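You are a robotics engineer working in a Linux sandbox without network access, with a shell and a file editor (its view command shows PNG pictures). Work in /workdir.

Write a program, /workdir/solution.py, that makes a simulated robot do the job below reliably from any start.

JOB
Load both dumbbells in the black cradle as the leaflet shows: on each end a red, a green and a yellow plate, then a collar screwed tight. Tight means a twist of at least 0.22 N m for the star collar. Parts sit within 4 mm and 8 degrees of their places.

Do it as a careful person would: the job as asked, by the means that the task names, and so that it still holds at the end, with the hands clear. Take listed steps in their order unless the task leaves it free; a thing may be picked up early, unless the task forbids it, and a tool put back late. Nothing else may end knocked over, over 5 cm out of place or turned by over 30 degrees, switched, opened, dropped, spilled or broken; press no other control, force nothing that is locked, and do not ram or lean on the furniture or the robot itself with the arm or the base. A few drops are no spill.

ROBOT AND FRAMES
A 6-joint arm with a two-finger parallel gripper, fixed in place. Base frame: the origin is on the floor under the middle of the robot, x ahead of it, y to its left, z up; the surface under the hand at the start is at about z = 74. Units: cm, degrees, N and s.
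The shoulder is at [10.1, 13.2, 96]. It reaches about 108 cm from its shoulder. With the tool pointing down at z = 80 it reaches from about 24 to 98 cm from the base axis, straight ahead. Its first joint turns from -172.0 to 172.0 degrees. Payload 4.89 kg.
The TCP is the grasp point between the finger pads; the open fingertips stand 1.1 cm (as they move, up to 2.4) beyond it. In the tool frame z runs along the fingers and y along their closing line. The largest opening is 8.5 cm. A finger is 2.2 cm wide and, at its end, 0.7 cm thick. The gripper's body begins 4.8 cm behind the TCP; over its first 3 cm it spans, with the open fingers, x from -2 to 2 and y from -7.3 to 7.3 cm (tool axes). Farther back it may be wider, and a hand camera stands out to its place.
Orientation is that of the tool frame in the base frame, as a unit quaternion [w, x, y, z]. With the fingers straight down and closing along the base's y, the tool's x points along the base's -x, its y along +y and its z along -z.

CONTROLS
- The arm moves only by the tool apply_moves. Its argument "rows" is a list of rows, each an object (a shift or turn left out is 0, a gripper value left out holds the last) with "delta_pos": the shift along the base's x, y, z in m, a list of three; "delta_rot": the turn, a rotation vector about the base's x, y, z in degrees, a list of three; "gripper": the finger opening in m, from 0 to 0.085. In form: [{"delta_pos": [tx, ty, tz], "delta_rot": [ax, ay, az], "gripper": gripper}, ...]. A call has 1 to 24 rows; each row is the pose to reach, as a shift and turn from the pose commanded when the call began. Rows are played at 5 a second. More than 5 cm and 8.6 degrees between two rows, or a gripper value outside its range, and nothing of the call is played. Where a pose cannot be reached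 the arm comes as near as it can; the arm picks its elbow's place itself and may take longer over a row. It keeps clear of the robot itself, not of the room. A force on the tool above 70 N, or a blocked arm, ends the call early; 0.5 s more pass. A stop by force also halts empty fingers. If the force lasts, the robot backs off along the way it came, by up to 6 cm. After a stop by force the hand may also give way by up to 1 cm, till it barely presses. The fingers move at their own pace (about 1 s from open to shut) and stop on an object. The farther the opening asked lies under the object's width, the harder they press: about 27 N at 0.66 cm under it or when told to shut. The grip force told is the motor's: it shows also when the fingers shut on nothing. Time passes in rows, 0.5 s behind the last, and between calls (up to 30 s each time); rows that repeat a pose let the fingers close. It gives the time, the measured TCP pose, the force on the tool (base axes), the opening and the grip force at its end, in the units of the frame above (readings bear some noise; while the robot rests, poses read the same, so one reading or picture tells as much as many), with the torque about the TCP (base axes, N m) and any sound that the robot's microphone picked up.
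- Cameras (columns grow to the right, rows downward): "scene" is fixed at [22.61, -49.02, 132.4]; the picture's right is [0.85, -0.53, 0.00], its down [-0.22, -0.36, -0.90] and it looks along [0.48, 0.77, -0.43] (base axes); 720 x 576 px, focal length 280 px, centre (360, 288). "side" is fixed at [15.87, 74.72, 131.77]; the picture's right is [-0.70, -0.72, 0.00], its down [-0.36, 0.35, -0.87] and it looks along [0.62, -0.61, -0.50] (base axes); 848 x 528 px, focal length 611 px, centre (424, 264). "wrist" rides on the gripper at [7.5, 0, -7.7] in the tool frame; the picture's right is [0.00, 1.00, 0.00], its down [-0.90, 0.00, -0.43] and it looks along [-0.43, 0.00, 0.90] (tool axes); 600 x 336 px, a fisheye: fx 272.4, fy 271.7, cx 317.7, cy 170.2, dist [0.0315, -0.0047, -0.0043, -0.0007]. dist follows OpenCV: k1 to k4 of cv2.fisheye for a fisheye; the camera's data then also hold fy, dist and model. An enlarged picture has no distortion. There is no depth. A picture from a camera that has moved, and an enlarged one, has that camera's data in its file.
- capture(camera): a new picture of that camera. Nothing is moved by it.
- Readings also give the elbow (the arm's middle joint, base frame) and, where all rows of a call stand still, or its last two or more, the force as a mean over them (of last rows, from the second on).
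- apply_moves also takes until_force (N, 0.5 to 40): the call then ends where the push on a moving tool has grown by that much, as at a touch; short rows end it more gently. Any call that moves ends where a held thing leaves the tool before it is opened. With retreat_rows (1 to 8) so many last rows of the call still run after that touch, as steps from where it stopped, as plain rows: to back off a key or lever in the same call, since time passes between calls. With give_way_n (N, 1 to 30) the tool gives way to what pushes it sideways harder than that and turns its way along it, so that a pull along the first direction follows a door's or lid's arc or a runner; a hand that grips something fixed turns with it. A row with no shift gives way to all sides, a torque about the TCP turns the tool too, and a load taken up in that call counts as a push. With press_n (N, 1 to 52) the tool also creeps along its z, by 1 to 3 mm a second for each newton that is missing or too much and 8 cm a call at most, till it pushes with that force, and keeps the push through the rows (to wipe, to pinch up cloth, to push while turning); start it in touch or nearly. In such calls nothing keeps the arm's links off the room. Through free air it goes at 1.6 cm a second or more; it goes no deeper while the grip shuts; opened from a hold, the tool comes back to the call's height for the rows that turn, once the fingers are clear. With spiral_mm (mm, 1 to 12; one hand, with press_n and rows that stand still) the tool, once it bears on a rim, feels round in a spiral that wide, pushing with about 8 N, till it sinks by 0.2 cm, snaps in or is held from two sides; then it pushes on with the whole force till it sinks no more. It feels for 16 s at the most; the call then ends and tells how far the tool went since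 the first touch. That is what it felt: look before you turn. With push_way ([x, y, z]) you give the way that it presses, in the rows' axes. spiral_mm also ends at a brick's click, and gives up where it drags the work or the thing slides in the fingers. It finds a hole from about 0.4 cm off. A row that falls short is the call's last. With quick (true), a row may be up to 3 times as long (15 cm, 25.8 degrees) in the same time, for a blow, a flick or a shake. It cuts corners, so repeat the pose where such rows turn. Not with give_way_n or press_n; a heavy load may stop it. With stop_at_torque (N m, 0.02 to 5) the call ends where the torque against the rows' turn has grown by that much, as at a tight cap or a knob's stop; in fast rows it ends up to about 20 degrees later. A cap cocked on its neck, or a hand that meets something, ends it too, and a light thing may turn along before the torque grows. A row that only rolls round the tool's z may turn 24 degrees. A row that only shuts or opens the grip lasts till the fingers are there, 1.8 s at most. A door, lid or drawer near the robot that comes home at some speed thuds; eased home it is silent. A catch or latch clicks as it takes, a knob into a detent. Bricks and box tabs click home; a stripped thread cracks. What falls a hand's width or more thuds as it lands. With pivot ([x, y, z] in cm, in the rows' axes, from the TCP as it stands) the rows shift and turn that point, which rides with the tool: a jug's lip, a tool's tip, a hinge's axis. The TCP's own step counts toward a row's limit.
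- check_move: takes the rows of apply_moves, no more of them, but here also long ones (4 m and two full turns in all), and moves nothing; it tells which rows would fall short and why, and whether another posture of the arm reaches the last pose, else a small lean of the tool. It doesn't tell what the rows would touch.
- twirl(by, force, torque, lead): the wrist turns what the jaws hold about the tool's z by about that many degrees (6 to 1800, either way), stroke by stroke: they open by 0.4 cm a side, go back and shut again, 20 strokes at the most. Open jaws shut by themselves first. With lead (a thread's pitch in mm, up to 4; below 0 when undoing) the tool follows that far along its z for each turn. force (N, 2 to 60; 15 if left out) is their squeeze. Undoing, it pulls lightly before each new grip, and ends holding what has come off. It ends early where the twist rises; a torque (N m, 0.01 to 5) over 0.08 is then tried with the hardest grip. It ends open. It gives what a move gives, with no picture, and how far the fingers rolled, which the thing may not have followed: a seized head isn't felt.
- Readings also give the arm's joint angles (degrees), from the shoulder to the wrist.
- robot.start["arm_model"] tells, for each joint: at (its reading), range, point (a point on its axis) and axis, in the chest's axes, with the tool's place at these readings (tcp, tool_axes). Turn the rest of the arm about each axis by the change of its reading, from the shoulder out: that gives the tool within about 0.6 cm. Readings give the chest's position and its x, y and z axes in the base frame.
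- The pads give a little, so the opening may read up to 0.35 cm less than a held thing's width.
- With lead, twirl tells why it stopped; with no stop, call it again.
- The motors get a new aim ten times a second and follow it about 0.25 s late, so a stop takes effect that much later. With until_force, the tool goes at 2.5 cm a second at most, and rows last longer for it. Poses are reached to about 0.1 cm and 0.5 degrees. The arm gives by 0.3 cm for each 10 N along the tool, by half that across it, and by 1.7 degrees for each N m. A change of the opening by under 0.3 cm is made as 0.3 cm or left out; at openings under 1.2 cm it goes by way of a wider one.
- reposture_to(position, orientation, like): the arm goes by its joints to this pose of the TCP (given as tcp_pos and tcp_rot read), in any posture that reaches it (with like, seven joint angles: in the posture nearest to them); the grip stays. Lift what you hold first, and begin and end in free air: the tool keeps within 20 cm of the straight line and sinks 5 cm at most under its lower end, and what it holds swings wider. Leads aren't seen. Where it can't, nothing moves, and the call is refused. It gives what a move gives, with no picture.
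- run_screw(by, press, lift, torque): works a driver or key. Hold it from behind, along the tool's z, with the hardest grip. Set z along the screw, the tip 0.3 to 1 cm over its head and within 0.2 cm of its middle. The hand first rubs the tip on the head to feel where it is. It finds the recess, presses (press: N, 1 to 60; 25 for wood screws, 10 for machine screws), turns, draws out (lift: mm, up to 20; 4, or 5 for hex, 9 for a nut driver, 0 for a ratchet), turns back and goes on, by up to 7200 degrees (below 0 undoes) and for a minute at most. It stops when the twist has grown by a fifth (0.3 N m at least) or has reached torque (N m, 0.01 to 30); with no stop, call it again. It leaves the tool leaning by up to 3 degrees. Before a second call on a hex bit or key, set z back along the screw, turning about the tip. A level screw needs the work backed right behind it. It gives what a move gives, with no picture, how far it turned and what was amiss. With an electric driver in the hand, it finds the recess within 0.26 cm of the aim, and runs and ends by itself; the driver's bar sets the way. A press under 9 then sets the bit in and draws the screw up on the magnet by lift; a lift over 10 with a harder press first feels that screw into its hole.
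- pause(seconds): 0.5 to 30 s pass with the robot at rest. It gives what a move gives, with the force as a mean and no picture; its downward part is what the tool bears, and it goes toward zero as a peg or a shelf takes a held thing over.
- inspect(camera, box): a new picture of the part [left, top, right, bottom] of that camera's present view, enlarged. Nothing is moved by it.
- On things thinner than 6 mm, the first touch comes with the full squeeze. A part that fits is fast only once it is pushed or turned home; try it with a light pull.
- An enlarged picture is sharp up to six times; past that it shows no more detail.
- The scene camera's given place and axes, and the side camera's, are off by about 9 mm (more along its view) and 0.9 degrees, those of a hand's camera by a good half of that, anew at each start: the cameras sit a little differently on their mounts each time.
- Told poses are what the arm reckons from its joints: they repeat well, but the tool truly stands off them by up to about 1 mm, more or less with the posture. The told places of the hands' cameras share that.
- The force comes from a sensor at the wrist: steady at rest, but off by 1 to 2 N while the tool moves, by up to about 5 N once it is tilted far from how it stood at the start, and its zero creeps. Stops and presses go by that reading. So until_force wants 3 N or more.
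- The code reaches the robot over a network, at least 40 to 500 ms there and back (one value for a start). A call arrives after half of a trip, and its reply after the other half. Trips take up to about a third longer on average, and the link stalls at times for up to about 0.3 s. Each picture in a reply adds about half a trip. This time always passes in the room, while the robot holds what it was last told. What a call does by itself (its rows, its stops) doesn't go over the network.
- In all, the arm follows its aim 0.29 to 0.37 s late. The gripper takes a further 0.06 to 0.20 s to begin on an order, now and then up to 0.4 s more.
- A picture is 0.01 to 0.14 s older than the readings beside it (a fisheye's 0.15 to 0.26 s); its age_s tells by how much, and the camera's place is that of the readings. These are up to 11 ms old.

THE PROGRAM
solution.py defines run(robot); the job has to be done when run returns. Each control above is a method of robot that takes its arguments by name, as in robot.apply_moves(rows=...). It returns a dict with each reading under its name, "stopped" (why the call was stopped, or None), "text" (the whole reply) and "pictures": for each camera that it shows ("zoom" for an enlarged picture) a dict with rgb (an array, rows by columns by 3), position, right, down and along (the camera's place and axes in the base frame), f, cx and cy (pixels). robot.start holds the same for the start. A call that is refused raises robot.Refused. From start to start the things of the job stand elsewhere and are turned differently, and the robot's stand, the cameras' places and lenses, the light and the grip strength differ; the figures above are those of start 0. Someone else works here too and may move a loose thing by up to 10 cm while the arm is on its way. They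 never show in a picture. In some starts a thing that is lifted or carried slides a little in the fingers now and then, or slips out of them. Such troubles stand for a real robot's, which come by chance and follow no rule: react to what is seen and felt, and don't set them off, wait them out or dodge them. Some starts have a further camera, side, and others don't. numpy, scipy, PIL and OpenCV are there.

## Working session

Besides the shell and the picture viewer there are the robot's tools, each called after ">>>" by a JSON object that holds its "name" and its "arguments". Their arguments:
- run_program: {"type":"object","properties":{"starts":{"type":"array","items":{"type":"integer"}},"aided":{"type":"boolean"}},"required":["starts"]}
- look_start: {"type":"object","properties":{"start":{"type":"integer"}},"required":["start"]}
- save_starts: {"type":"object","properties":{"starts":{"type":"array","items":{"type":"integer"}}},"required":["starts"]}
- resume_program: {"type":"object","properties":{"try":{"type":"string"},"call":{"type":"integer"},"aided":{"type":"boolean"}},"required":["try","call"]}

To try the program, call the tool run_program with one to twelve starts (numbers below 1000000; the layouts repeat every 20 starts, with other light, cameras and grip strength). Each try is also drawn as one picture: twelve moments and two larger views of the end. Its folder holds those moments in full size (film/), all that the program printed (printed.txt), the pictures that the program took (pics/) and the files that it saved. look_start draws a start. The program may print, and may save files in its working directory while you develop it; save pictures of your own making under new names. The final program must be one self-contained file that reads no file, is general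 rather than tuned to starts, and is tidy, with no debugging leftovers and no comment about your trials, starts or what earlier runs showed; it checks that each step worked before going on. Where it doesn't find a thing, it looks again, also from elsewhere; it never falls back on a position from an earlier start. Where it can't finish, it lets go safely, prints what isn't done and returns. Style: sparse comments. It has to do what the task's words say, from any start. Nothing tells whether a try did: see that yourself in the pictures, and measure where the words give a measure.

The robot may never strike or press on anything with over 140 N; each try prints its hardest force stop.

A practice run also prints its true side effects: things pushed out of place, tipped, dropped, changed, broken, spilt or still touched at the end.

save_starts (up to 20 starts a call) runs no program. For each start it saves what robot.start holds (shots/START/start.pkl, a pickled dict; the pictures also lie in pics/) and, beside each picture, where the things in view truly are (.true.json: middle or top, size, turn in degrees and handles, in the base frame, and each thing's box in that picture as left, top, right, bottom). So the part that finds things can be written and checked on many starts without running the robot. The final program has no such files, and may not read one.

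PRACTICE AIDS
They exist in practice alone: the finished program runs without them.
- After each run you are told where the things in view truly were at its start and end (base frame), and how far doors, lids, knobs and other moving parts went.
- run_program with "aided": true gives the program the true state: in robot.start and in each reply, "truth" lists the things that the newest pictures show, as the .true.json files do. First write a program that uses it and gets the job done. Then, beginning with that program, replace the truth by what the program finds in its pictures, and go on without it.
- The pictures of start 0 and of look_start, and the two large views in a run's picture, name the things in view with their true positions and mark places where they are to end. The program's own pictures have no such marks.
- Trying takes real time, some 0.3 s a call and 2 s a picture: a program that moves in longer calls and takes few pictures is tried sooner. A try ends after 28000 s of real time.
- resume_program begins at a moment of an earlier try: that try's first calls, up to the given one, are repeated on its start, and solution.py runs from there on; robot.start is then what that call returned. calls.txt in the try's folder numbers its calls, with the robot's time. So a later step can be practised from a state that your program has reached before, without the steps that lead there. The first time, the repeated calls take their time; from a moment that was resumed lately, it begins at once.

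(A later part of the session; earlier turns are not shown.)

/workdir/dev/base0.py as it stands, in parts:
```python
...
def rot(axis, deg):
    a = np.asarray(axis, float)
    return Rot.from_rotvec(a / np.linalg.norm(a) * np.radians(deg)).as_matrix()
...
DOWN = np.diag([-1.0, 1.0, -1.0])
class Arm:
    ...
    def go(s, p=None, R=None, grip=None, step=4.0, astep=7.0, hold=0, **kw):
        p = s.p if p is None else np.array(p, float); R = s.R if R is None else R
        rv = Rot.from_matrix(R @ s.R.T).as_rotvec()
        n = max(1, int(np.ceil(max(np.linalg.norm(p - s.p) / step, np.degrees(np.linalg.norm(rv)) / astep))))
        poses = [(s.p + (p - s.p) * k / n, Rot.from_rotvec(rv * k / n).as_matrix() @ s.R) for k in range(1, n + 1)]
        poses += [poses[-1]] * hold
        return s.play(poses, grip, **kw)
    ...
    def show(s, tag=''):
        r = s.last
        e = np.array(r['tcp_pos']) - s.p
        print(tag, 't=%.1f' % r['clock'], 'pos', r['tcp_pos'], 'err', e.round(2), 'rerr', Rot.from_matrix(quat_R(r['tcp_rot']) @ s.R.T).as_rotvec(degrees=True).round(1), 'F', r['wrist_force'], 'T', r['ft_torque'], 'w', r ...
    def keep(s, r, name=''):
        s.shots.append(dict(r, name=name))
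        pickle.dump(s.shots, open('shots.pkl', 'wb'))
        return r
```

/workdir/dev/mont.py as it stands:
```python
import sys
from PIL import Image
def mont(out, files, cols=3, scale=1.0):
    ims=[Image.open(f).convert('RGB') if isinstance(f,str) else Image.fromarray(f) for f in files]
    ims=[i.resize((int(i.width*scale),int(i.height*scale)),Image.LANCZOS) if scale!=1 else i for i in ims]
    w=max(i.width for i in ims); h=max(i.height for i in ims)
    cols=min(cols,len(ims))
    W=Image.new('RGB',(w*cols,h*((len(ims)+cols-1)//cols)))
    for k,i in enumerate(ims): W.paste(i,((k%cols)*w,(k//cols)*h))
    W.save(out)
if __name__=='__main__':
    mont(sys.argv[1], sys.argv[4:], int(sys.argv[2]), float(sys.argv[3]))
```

View /workdir/pics/m.png

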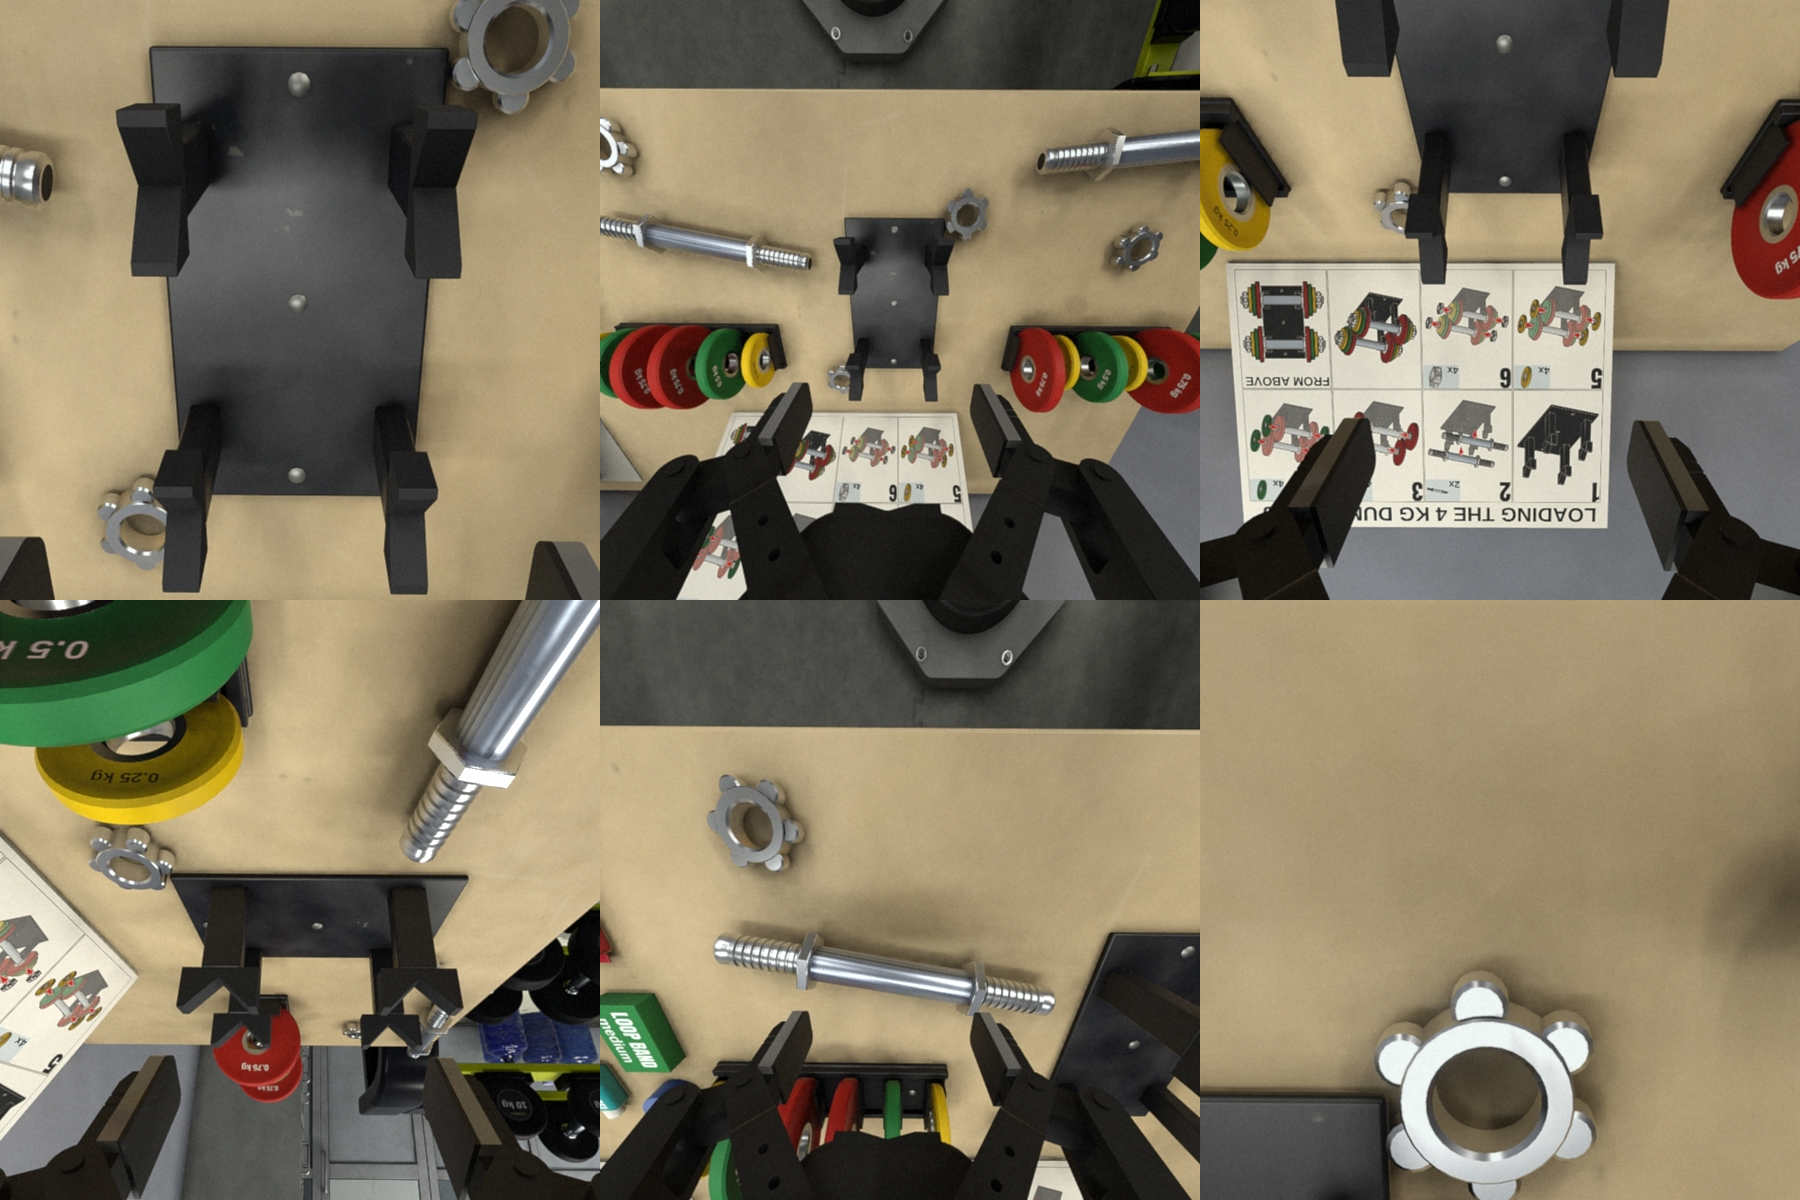

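View /workdir/pics/m2.png

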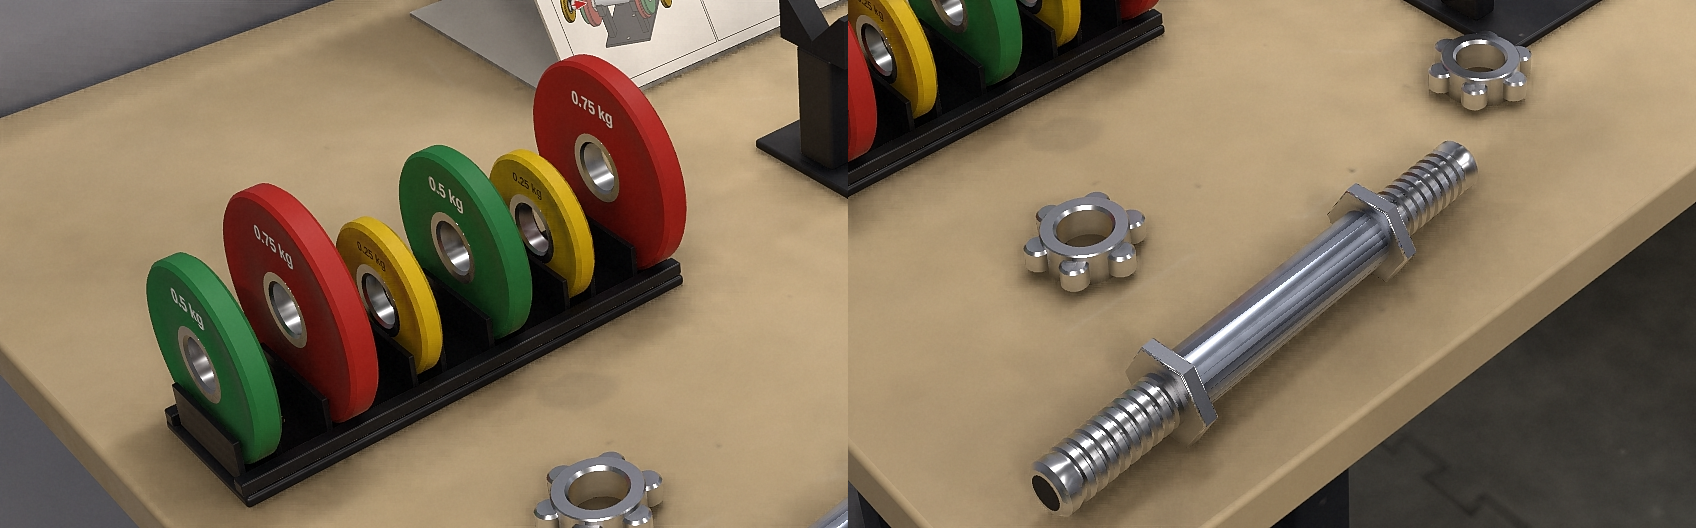

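```bash
cd /workdir/dev && cat > ex2.py <<'E'
CAMP=np.array([7.5,0,-7.7]); CAMD=np.array([-0.43,0,0.903])
def look_pose(target, dist, yaw, pitch=0, roll=0):
    R = rot(Z,yaw) @ rot(X,roll) @ rot(Y,pitch) @ DOWN
    d = np.array([-0.2,0,0.98])
    cam = np.array(target) - R @ d * dist
    return cam - R @ CAMP, R
def run(robot):
    a = Arm(robot)
    C=[79.5,7,77]
    for yaw,pitch,roll,dist in [(0,10,0,30),(0,-15,0,30),(45,5,0,30),(90,5,0,30),(90,-20,0,30),(45,-20,0,28),(-45,5,0,30),(-90,5,0,30),(-90,-20,0,30),(-45,-20,0,28),(0,0,25,28),(0,0,-25,28)]:
        p,R = look_pose(C,dist,yaw,pitch,roll)
        a.go(p,R,hold=2); a.show()
        a.keep(robot.capture(camera='wrist'),'c')
        a.keep(robot.inspect(camera='wrist', box=[190,0,446,230]),'z')
    for T in ([86.5,32,79],[86.5,-22,79]):
      for yaw,pitch,roll,dist in [(0,-10,0,30),(0,-25,25,30),(0,-25,-25,30)]:
        p,R = look_pose(T,dist,yaw,pitch,roll)
        a.go(p,R,hold=2); a.show()
        a.keep(robot.inspect(camera='wrist', box=[190,0,446,230]),'rack')
    a.go([65,-10,100],DOWN)
    for T in ([70.7,-17.1,76.1],[60.5,36.4,76.1]):
      for yaw,pitch,roll,dist in [(0,10,0,28),(80,10,0,24)]:
        p,R = look_pose(T,dist,yaw,pitch,roll)
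        a.go(p,R,hold=2); a.show()
        a.keep(robot.inspect(camera='wrist', box=[170,0,466,230]),'bar')
    a.go([60,0,100],DOWN)
    for g in (8.5,5.5,3,1.3,0):
        a.go(grip=g,hold=6); a.show()
        a.keep(robot.inspect(camera='wrist', box=[170,130,466,336]),'finger')
        a.keep(robot.inspect(camera='side', box=[500,20,700,250]),'fingerside')
E
cat base0.py ex2.py > ../solution.py
```

```text
(no output)
```

>>> {"name": "run_program", "arguments": {"starts": [0], "aided": true}}

```text
start 0: the program ran to its end; ended at 103 s after 73 calls; force stops 0; side effects: none; picture: runs/004_start0/film.png
truly, at the start (base frame, cm): dumbbell bar middle [60.5, 36.4, 76.1], turned -173.0 degrees; large red plate middle [86.5, 44.1, 80.3], turned 0.0 degrees; medium green plate middle [86.5, 48.5, 79.6], turned 0.0 degrees; small yellow plate middle [86.5, 39.7, 78.6], turned 0.0 degrees; large red plate middle [86.5, 26.5, 80.3], turned 0.0 degrees; medium green plate middle [86.5, 35.3, 79.6], turned 0.0 degrees; small yellow plate middle [86.5, 30.9, 78.6], turned 0.0 degrees; dumbbell bar middle [70.7, -17.1, 76.1], turned 81.0 degrees; large red plate middle [86.5, -21.3, 80.3], turned 0.0 degrees; medium green plate middle [86.5, -16.9, 79.6], turned 0.0 degrees; small yellow plate middle [86.5, -12.5, 78.6], turned 0.0 degrees; large red plate middle [86.5, -25.7, 80.3], turned 0.0 degrees; medium green plate middle [86.5, -30.1, 79.6], turned 0.0 degrees; small yellow plate middle [86.5, -34.5, 78.6], turned 0.0 degrees; star collar middle [92.3, -1.7, 74.9], turned 178.0 degrees; star collar middle [67.2, 16.0, 74.9], turned 65.0 degrees
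truly, at the end (base frame, cm): dumbbell bar middle [60.5, 36.4, 76.1], turned -173.0 degrees; large red plate middle [86.5, 44.1, 80.3], turned 0.0 degrees; medium green plate middle [86.5, 48.5, 79.6], turned 0.0 degrees; small yellow plate middle [86.5, 39.7, 78.6], turned 0.0 degrees; large red plate middle [86.5, 26.5, 80.3], turned 0.0 degrees; medium green plate middle [86.5, 35.3, 79.6], turned 0.0 degrees; small yellow plate middle [86.5, 30.9, 78.6], turned 0.0 degrees; dumbbell bar middle [70.7, -17.1, 76.1], turned 81.0 degrees; large red plate middle [86.5, -21.3, 80.3], turned 0.0 degrees; medium green plate middle [86.5, -16.9, 79.6], turned 0.0 degrees; small yellow plate middle [86.5, -12.5, 78.6], turned 0.0 degrees; large red plate middle [86.5, -25.7, 80.3], turned 0.0 degrees; medium green plate middle [86.5, -30.1, 79.6], turned 0.0 degrees; small yellow plate middle [86.5, -34.5, 78.6], turned 0.0 degrees; star collar middle [92.3, -1.7, 74.9], turned 178.0 degrees; star collar middle [67.2, 16.0, 74.9], turned 65.0 degrees
, -0.5] T [-0.07, 0.1, -0.03] w 8.53 gf 0.1 stop None
 t=39.0 pos [81.42, -1.3, 94.92] err [0.02 0.04 0.03] rerr [ 0.1  0.  -0.1] F [-0.8, 0.2, 0.1] T [-0.09, -0.16, -0.05] w 8.53 gf 0.1 stop None
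 t=42.9 pos [81.42, 15.39, 94.93] err [0.02 0.05 0.04] rerr [-0.1 -0.2  0.3] F [0.6, -1.0, -0.1] T [0.13, 0.11, -0.03] w 8.53 gf 0.0 stop None
 t=46.1 pos [84.23, 31.96, 100.67] err [ 0.02 -0.04  0.04] rerr [-0.  0.  0.] F [-0.1, -0.2, -0.2] T [0.03, -0.03, 0.02] w 8.53 gf 0.1 stop None
 t=48.9 pos [78.71, 23.37, 97.41] err [ 0.02 -0.05  0.01] rerr [-0.2  0.   0.2] F [0.4, 1.1, 0.0] T [-0.18, 0.04, -0.07] w 8.53 gf 0.0 stop None
 t=52.3 pos [78.72, 40.63, 97.44] err [0.03 0.05 0.04] rerr [ 0.1 -0.2  0.2] F [0.8, -0.3, 0.0] T [0.02, 0.11, -0.05] w 8.53 gf 0.0 stop None
 t=57.3 pos [84.23, -22.02, 100.62] err [ 0.02 -0.02 -0.01] rerr [-0.1  0.   0.1] F [-0.2, 0.4, -0.4] T [-0.11, -0.03, -0.02] w 8.53 gf 0.0 stop None
 t=60.1 pos [78.74, -30.6, 97.45] err [ 0.05 -0.02  0.05] rerr [-0.1 -0.2  0. ] F [-0.2, 1.0, -0.3] T [-0.16, -0.04, -0.1] w 8.53 gf 0.0 stop None
 t=63.5 pos [78.71, -13.41, 97.41] err [0.02 0.01 0.01] rerr [ 0.  -0.2  0.2] F [0.8, 0.1, -0.4] T [-0.05, 0.1, -0.06] w 8.53 gf 0.1 stop None
 t=68.2 pos [75.98, -17.12, 95.22] err [-0.02 -0.02  0.01] rerr [-0.2 -0.1  0.1] F [-0.6, -0.3, -0.5] T [0.02, -0.07, 0.01] w 8.53 gf 0.2 stop None
 t=72.3 pos [71.65, -11.77, 91.21] err [ 0.01  0.01 -0.  ] rerr [0.2 0.1 0.2] F [0.1, -0.3, -0.1] T [0.05, 0.02, 0.01] w 8.53 gf 0.1 stop None
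 t=76.7 pos [65.86, 36.42, 95.22] err [0.06 0.02 0.01] rerr [-0.   0.3 -0.2] F [-0.4, -0.9, -0.2] T [0.12, -0.1, -0.03] w 8.53 gf 0.0 stop None
 t=80.9 pos [61.45, 41.71, 91.22] err [ 0.01 -0.01  0.01] rerr [-0.1 -0.1 -0.2] F [-0.2, -0.3, -0.5] T [0.02, -0.02, 0.0] w 8.53 gf 0.1 stop None
 t=86.9 pos [60.01, 0.0, 100.02] err [0.01 0.   0.02] rerr [ 0.2 -0.1  0. ] F [-0.2, 0.6, -0.3] T [-0.09, -0.02, 0.01] w 8.53 gf 0.2 stop None
 t=90.8 pos [60.01, 0.0, 100.02] err [0.01 0.   0.02] rerr [ 0.2 -0.1  0. ] F [0.1, 0.5, -0.3] T [-0.07, 0.01, 0.01] w 5.52 gf 0.1 stop None
 t=94.3 pos [60.0, 0.0, 100.02] err [0.   0.   0.02] rerr [ 0.2 -0.1  0. ] F [0.0, 0.8, -0.1] T [-0.13, 0.01, 0.01] w 3.04 gf 0.0 stop None
 t=98.0 pos [60.01, 0.0, 100.01] err [0.01 0.   0.01] rerr [ 0.2 -0.1  0. ] F [-0.2, 0.5, -0.3] T [-0.07, -0.02, 0.02] w 1.32 gf 0.1 stop None
 t=101.7 pos [60.0, 0.0, 100.01] err [0.   0.   0.01] rerr [ 0.2 -0.1  0. ] F [-0.1, 0.5, 0.0] T [-0.09, 0.0, 0.01] w 0.0 gf 20.5 stop None
```

```bash
cd /workdir; python3 -c "
import pickle,sys
sys.path.insert(0,'dev')
from mont import mont
S=pickle.load(open('runs/004_start0/shots.pkl','rb'))
g=lambda n:[list(s['pictures'].values())[0]['rgb'] for s in S if s['name']==n]
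mont('pics/m.png',g('z'),4,0.75)
mont('pics/m2.png',g('rack')+g('bar'),4,0.75)
mont('pics/m3.png',g('finger')+g('fingerside')[:1]+g('fingerside')[3:],4,0.6)
print([ (round(s['pictures']['zoom']['f']),s['pictures']['zoom']['rgb'].shape) for s in S if 'zoom' in s['pictures']])
"
```

```text
[(515, (600, 600, 3)), (515, (600, 600, 3)), (515, (600, 600, 3)), (515, (600, 600, 3)), (515, (600, 600, 3)), (515, (600, 600, 3)), (515, (600, 600, 3)), (515, (600, 600, 3)), (515, (600, 600, 3)), (515, (600, 600, 3)), (515, (600, 600, 3)), (515, (600, 600, 3)), (515, (600, 600, 3)), (515, (600, 600, 3)), (515, (600, 600, 3)), (515, (600, 600, 3)), (515, (600, 600, 3)), (515, (600, 600, 3)), (432, (600, 600, 3)), (432, (600, 600, 3)), (432, (600, 600, 3)), (432, (600, 600, 3)), (435, (600, 600, 3)), (1403, (528, 848, 3)), (435, (600, 600, 3)), (1403, (528, 848, 3)), (435, (600, 600, 3)), (1403, (528, 848, 3)), (435, (600, 600, 3)), (1403, (528, 848, 3)), (435, (600, 600, 3)), (1403, (528, 848, 3))]
```

View /workdir/pics/m.png

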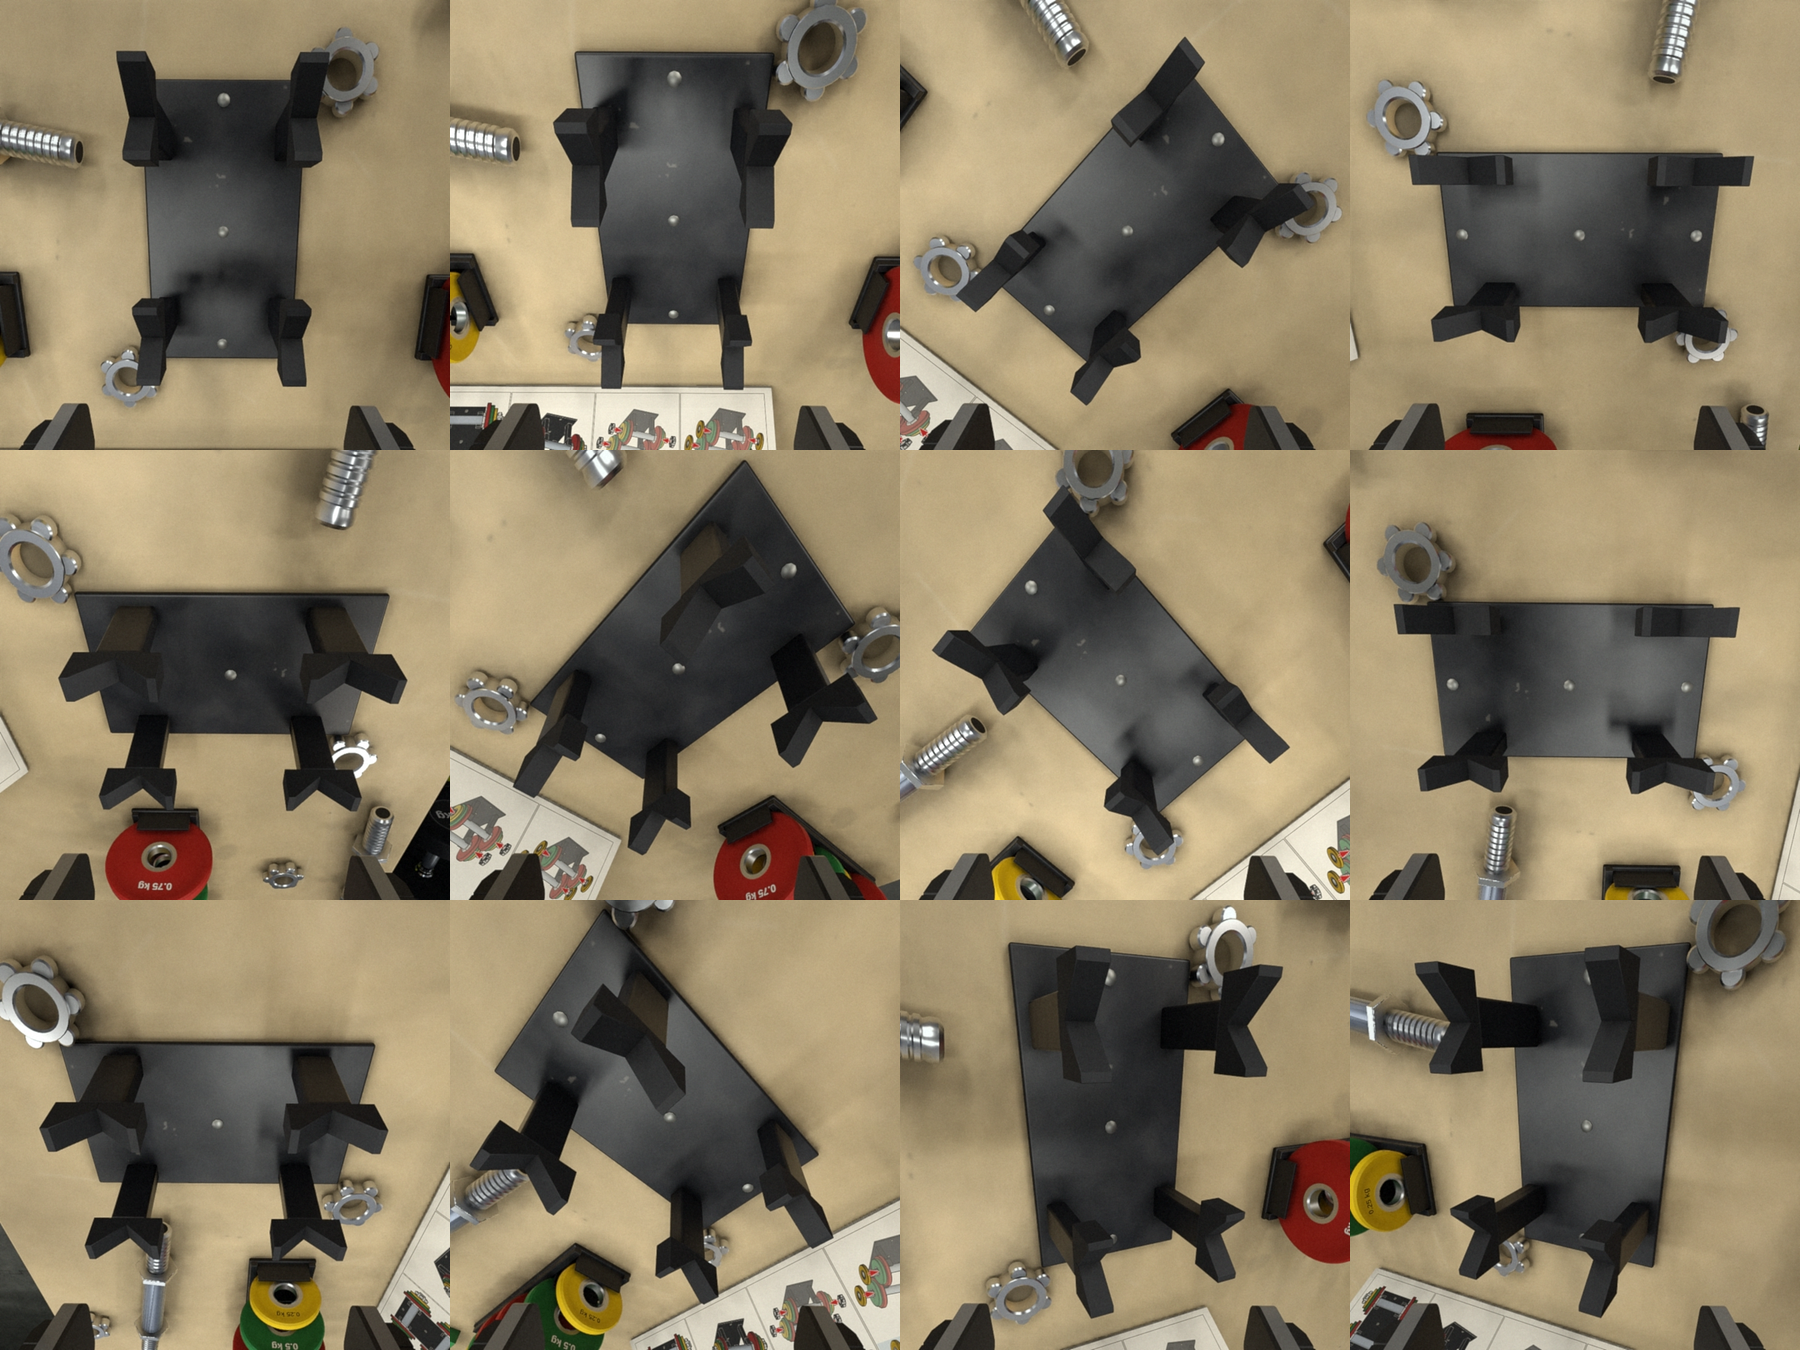

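View /workdir/pics/m2.png

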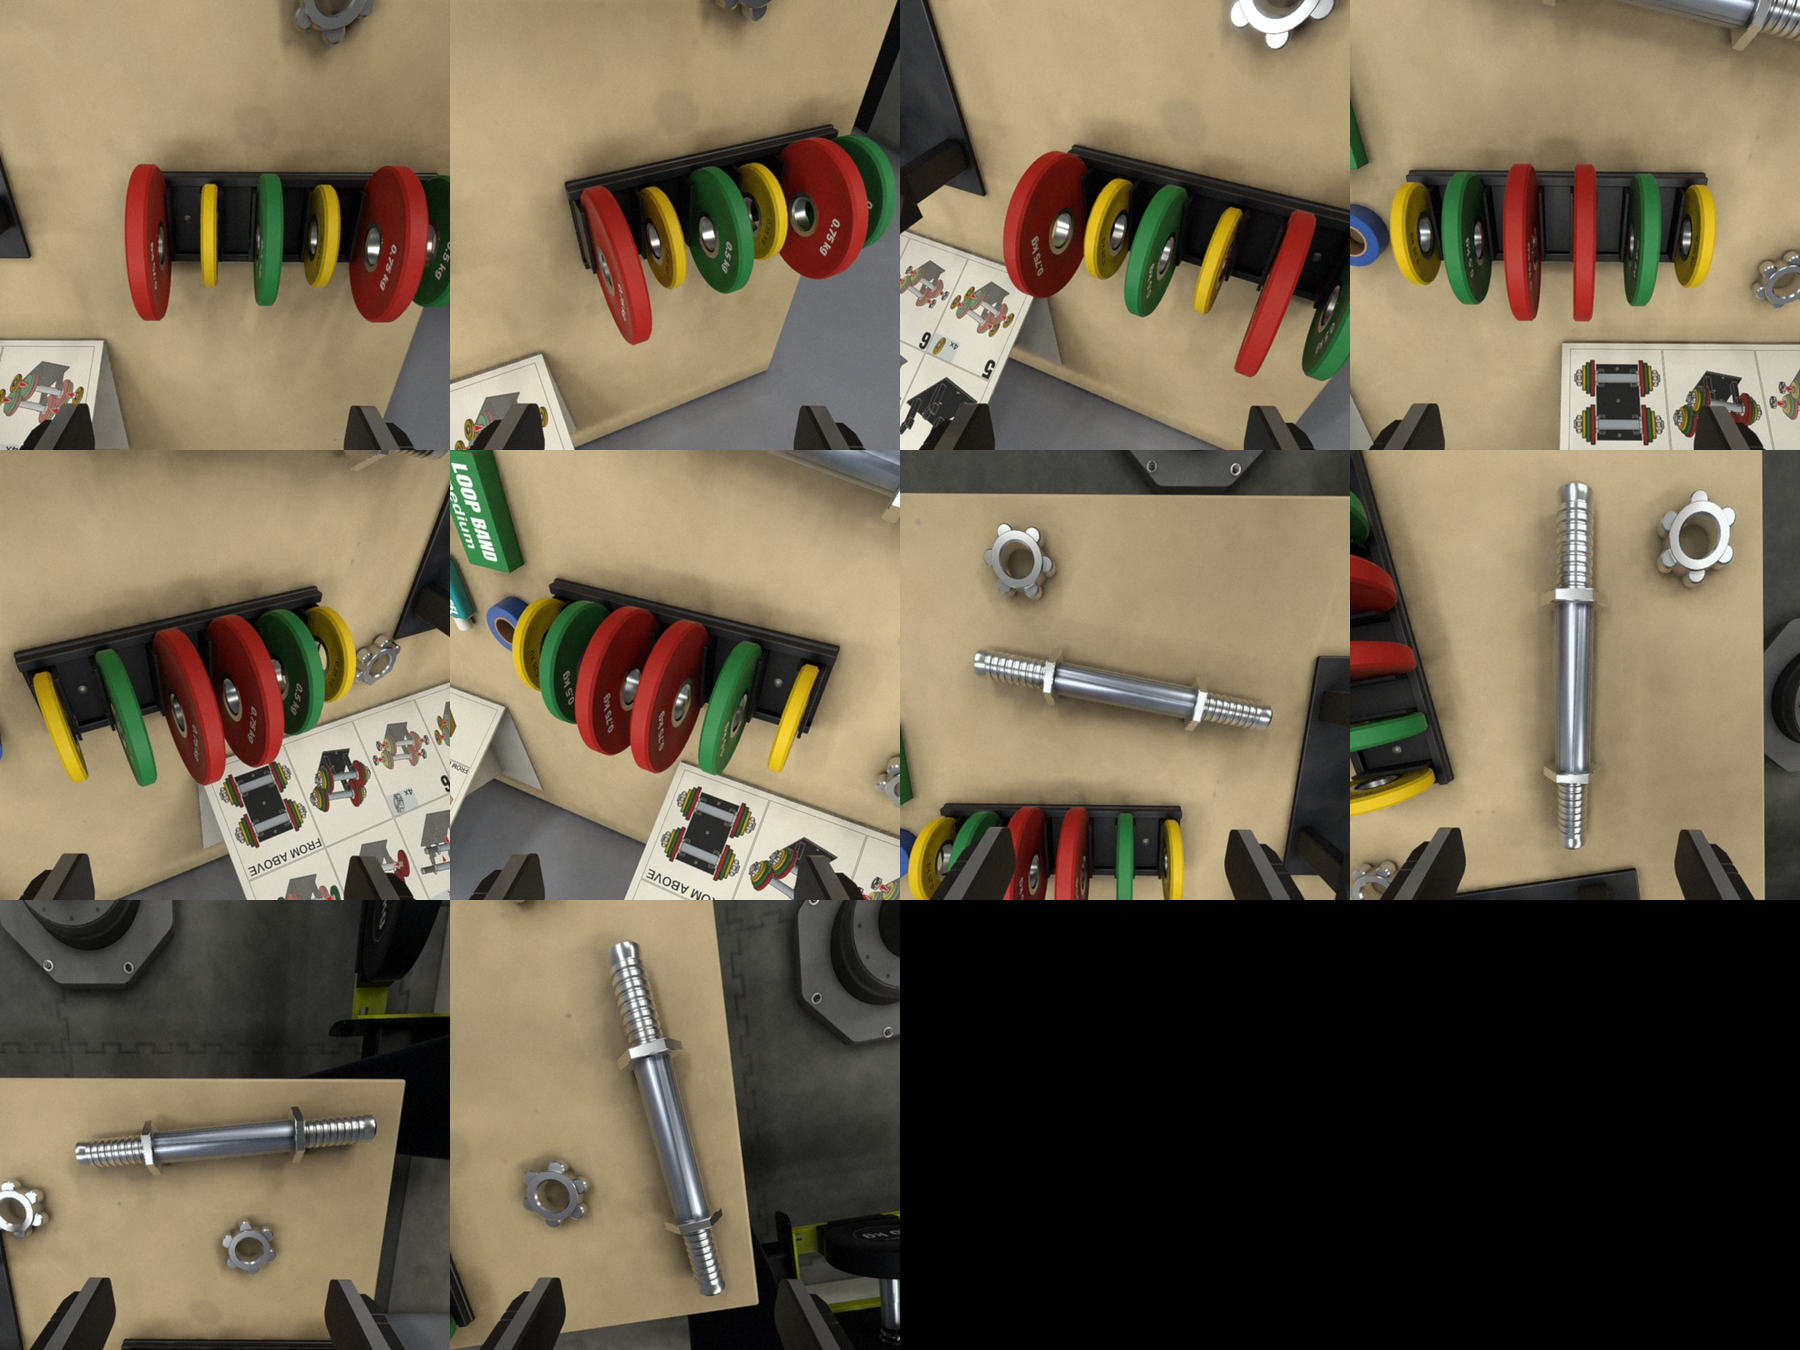

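View /workdir/pics/m3.png

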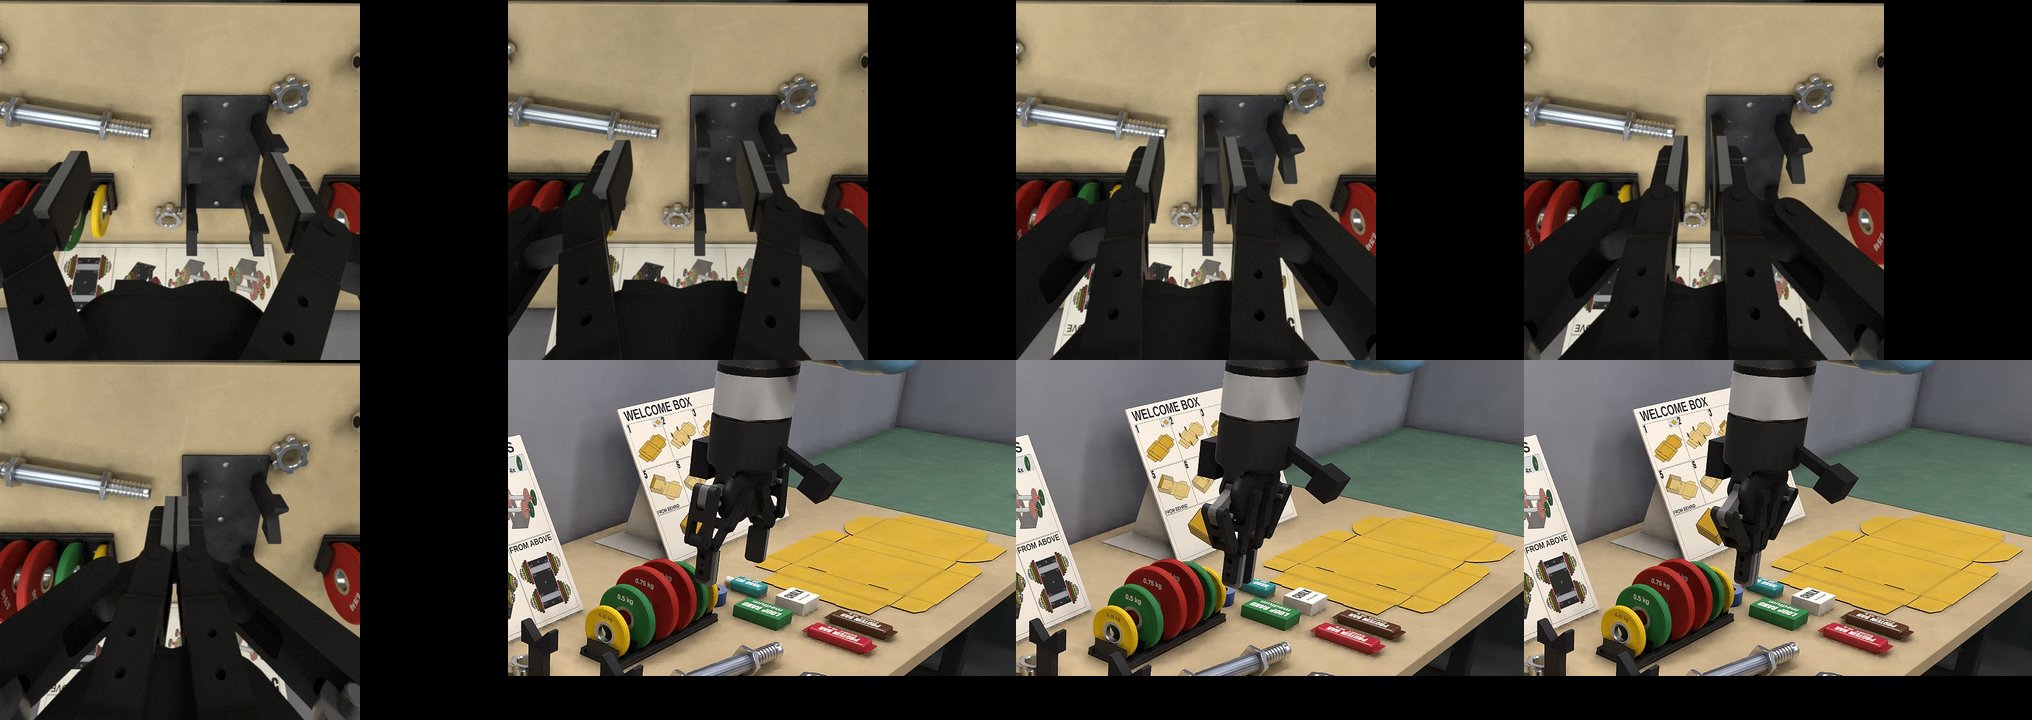

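```bash
cd /workdir; cat > dev/tri.py <<'E'
import pickle, numpy as np
S=pickle.load(open('runs/004_start0/shots.pkl','rb'))
Zs=[s['pictures']['zoom'] for s in S if s['name']=='z']
def ray(k,u,v):
    c=Zs[k]; u=(u-450*(k%4))/0.75; v=(v-450*(k//4))/0.75
    d=c['right']*(u-c['cx'])/c['f']+c['down']*(v-c['cy'])/c['f']+c['along']
    return c['position'],d/np.linalg.norm(d)
def tri(*obs):
    A=np.zeros((3,3));b=np.zeros(3)
    R=[ray(*o) for o in obs]
    for p,d in R:
        M=np.eye(3)-np.outer(d,d);A+=M;b+=M@p
    x=np.linalg.solve(A,b)
    return x.round(2),[round(np.linalg.norm(np.cross(x-p,d)),2) for p,d in R]
print('mid',tri((0,223,231),(1,673,219),(3,1579,235),(4,231,675),(7,1568,686),(8,217,1124),(10,1110,1127),(11,1586,1126)))
print('near rivet',tri((0,223,100),(1,674,77),(3,1696,236),(7,1452,685),(5,789,571)))
print('corner near -y',tri((1,576,53),(4,388,595),(5,744,461),(10,1009,943),(11,1511,958)))
print('V bottom near -y outer',tri((4,355,670),(11,1453,1026)))
print('V top near -y outer near',tri((0,117,51),(2,1185,37),(3,1753,156)))
print('V top near -y inner near',tri((0,145,51),(2,1203,60),(3,1750,185)))
E
python3 dev/tri.py
```

```text
mid (array([79.18,  7.03, 75.7 ]), [np.float64(0.28), np.float64(0.08), np.float64(0.45), np.float64(0.19), np.float64(0.49), np.float64(0.22), np.float64(0.46), np.float64(0.4)])
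near rivet (array([69.96,  7.1 , 76.06]), [np.float64(0.4), np.float64(0.2), np.float64(0.44), np.float64(0.39), np.float64(0.06)])
corner near -y (array([68.64,  1.19, 75.13]), [np.float64(0.08), np.float64(0.33), np.float64(0.1), np.float64(0.35), np.float64(0.2)])
V bottom near -y outer (array([72.73,  2.5 , 83.31]), [np.float64(0.43), np.float64(0.43)])
V top near -y outer near (array([71.38,  2.5 , 87.71]), [np.float64(0.21), np.float64(0.12), np.float64(0.09)])
V top near -y inner near (array([71.42,  3.7 , 87.88]), [np.float64(0.23), np.float64(0.14), np.float64(0.13)])
```

```bash
cd /workdir/dev; cat > vis0.py <<'E'
import numpy as np, cv2
from scipy.spatial.transform import Rotation as Rot

class View:
    def __init__(s, pic):
        s.rgb = np.ascontiguousarray(pic['rgb'])
        s.pos = np.array(pic['position'], float)
        u, _, vt = np.linalg.svd(np.array([pic['right'], pic['down'], pic['along']], float))
        s.axes = u @ vt
        s.f = np.array([pic['f'], pic.get('fy', pic['f'])], float)
        s.c = np.array([pic['cx'], pic['cy']], float) - 0.5
        s.dist = np.array(pic['dist']) if pic.get('model') == 'fisheye' else None
        s.h, s.w = s.rgb.shape[:2]
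    def project(s, P, eye=np.zeros(6)):
        q = ((np.asarray(P, float) - s.pos) @ s.axes.T - eye[:3]) @ Rot.from_rotvec(eye[3:], degrees=True).as_matrix()
        if s.dist is None:
            return q[..., :2] / np.maximum(q[..., 2:], 1e-2) * s.f + s.c
        r = np.hypot(q[..., 0], q[..., 1]) + 1e-9
        t = np.arctan2(r, q[..., 2]); t2 = t*t
        d = t * (1 + t2*(s.dist[0] + t2*(s.dist[1] + t2*(s.dist[2] + t2*s.dist[3]))))
        return q[..., :2] * (d / r)[..., None] * s.f + s.c

def sample(img, uv):
    sh = uv.shape[:-1]
    m = uv.reshape(-1, uv.shape[-2], 2).astype(np.float32)
    out = cv2.remap(img, m[..., 0], m[..., 1], cv2.INTER_LINEAR, borderMode=cv2.BORDER_REPLICATE)
    return out.reshape(sh + img.shape[2:])

def outline(view, parts, eye, hide=(), gap=5.0, margin=3):
    V = np.concatenate(parts); uv = view.project(V, eye).astype(np.float32)
    hulls, o = [], 0
    for p in parts:
        hulls.append(o + cv2.convexHull(uv[o:o + len(p)], returnPoints=False)[:, 0]); o += len(p)
    mask = np.zeros((view.h, view.w), np.uint8)
    for h in hulls:
        cv2.fillConvexPoly(mask, np.round(np.clip(uv[h], -1e4, 1e4) * 16).astype(np.int32), 1, shift=4)
    for p in hide:
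        cv2.fillConvexPoly(mask, cv2.convexHull(np.round(np.clip(view.project(p, eye), -1e4, 1e4) * 16).astype(np.int32)), 1, shift=4)
    A, B, T, N = [], [], [], []
    for h in hulls:
        a, b = h, np.roll(h, -1)
        e = uv[b] - uv[a]; L = np.linalg.norm(e, axis=1) + 1e-9
        n = np.c_[e[:, 1], -e[:, 0]] / L[:, None]
        n *= np.sign(((uv[a] - uv[h].mean(0)) * n).sum(1))[:, None]
        cum = np.r_[0, np.cumsum(L)]
        at = np.arange(gap / 2, min(cum[-1], 5000), gap)
        k = np.searchsorted(cum, at, 'right') - 1
        A.append(a[k]); B.append(b[k]); T.append((at - cum[k]) / L[k]); N.append(n[k])
    A, B, T, N = map(np.concatenate, (A, B, T, N))
    pts = view.project(V[A] + (V[B] - V[A]) * T[:, None], eye)
    ok = (pts > 4).all(1) & (pts < [view.w - 5, view.h - 5]).all(1)
    for d in (1.6, margin + 1.5):
        q = np.clip(np.round(pts + N * d).astype(int), 0, [view.w - 1, view.h - 1])
        ok &= mask[q[:, 1], q[:, 0]] == 0
    return A[ok], B[ok], T[ok], N[ok], pts[ok]

def edges(img, pts, N, reach, signed=True):
    s = np.arange(-reach - 1, reach + 1.01, 0.5)
    tan = np.c_[-N[:, 1], N[:, 0]]
    prof = sum(sample(img, pts[:, None] + N[:, None] * s[None, :, None] + tan[:, None] * k) for k in (-1.5, 0, 1.5)) / 3
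    g = prof[:, 4:] - prof[:, :-4]; s = s[2:-2]
    if g.ndim == 3: g = np.linalg.norm(g, axis=2)
    elif not signed: g = abs(g)
    k = np.clip(np.argmax(g * np.exp(-0.5 * (s / reach) ** 2), 1), 1, len(s) - 2)
    i = np.arange(len(k))
    for _ in range(2):
        k = np.clip(k + (g[i, k + 1] > g[i, k]) - (g[i, k - 1] > g[i, k]).astype(int), 1, len(s) - 2)
    a, b, c = g[i, k - 1], g[i, k], g[i, k + 1]
    return s[k] + np.clip(0.25 * (a - c) / np.minimum(a - 2 * b + c, -1e-6), -0.5, 0.5), b

def fit(model, x0, sig, views, imgs, reaches, floor, hide=lambda v: (), signed=True, verbose=False):
    x0 = np.array(x0, float); x = x0.copy(); sig = np.array(sig, float); free = np.nonzero(sig)[0]
    for reach in reaches:
        parts, eye = model(x); obs = []
        for v, img in zip(views, imgs):
            A, B, T, N, pts = outline(v, parts, eye, hide(v))
            if len(A) == 0: continue
            d, g = edges(img, pts, N, reach, signed)
            obs.append((v, A, B, T, N, pts + N * d[:, None], np.clip(g / floor - 0.5, 0, 1)))
        def res(x):
            parts, eye = model(x); V = np.concatenate(parts)
            return np.concatenate([((v.project(V[A] + (V[B] - V[A]) * T[:, None], eye) - q) * N).sum(1) for v, A, B, T, N, q, w in obs])
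        r = res(x); w0 = np.concatenate([o[-1] for o in obs])
        J = np.stack([(res(x + np.eye(len(x))[k] * 1e-3) - r) / 1e-3 for k in free], 1)
        dx = np.zeros(len(free))
        for _ in range(8):
            w = w0 / (1 + ((r + J @ dx) / (0.15 * reach + 0.3)) ** 2) * 0.1
            dx = -np.linalg.solve(J.T @ (J * w[:, None]) + np.diag(sig[free] ** -2), J.T @ (w * r) + (x - x0)[free] / sig[free] ** 2)
        x[free] += dx; r = r + J @ dx
        if verbose: print(reach, len(r), 'inl', (w0 * (abs(r) < 1.5)).mean().round(2), 'med', np.median(abs(r[w0 > .5])).round(2))
    return x, (w0 * (abs(r) < 1.5)).mean()

def box(c, size):
    return np.array([[i, j, k] for i in (-.5, .5) for j in (-.5, .5) for k in (-.5, .5)]) * size + c
def draw(v, parts, eye, hide=(), col=(255,0,255), img=None, sc=1):
    img = cv2.resize(v.rgb,None,fx=sc,fy=sc,interpolation=cv2.INTER_CUBIC) if img is None else img
    for p in outline(v, parts, eye, hide, gap=3/sc)[4]:
        q=np.round((p+.5)*sc-.5).astype(int)
        img[q[1], q[0]] = col
    return img
E
cat > fitcr.py <<'E'
from vis0 import *
import pickle
from mont import mont
np.set_printoptions(precision=3,suppress=True,linewidth=150)
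S=pickle.load(open('../runs/004_start0/shots.pkl','rb'))
Vs=[View(s['pictures']['zoom']) for s in S if s['name']=='z']
imgs=[np.sqrt(v.rgb.astype(np.float32).mean(2)/255) for v in Vs]
imgs=[(v.rgb.astype(np.float32).mean(2)/255) for v in Vs]
names='x y z yaw Lx Ly th px py sx sy h1 bx by h2 h3 bi'.split()
def model(q):
    x,y,z,yaw,Lx,Ly,th,px,py,sx,sy,h1,bx,by,h2,h3,bi=q[:17]
    parts=[box([0,0,th/2],[Lx,Ly,th])]
    for i in (-1,1):
        for j in (-1,1):
            parts.append(box([i*px,j*py,(h1+th)/2],[sx,sy,h1-th]))
            for k in (-1,1):
                parts.append(np.array([[i*px+k*a,j*py+e*by/2,h] for a,h in [(0,h1),(bx,h1),(bx,h2),(bi,h2),(0,h3)] for e in (-1,1)]))
    R=Rot.from_euler('z',yaw,degrees=True).as_matrix()
    return [p@R.T+[x,y,z] for p in parts],q[17:]
x0=[79.5,7,74,0,22,12,.6,7,4.4,2.6,1.6,8.5,2.6,1.4,12,9.8,2.1,0,0,0,0,0,0]
sig=np.array([1,1,0,1,1,1,0,1,1,0,0,0,0,0,1,0,0]+[1]*6,float)
x,sc=fit(model,x0,sig,Vs,imgs,[30,20,15,10],.1,verbose=True)
sig=np.array([1,1,0,1]+[1]*13+[1]*6,float)
x,sc=fit(model,x,sig,Vs,imgs,[10,6,6,4,3,3,2],.1,verbose=True)
print(dict(zip(names,x.round(2).tolist())),x[17:])
np.save('cr.npy',x)
mont('../pics/m.png',[draw(v,*model(x)) for v in [Vs[i] for i in (0,1,4,5,8,10)]],3,1)
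E
python3 fitcr.py
```

```text
30 4827 inl 0.55 med 0.85
20 4295 inl 0.67 med 0.74
15 4261 inl 0.69 med 0.73
10 4261 inl 0.72 med 0.72
10 4256 inl 0.92 med 0.26
6 4333 inl 0.97 med 0.22
6 4342 inl 0.97 med 0.22
4 4341 inl 0.97 med 0.21
3 4344 inl 0.97 med 0.21
3 4344 inl 0.97 med 0.21
2 4344 inl 0.97 med 0.21
{'x': 79.01, 'y': 7.07, 'z': 74.0, 'yaw': -0.05, 'Lx': 23.34, 'Ly': 13.13, 'th': 0.57, 'px': 7.12, 'py': 4.99, 'sx': 2.76, 'sy': 1.48, 'h1': 7.93, 'bx': 2.73, 'by': 1.59, 'h2': 10.93, 'h3': 8.68, 'bi': 2.25} [ 0.195 -0.238 -2.263 -0.348 -0.182 -0.469]
```

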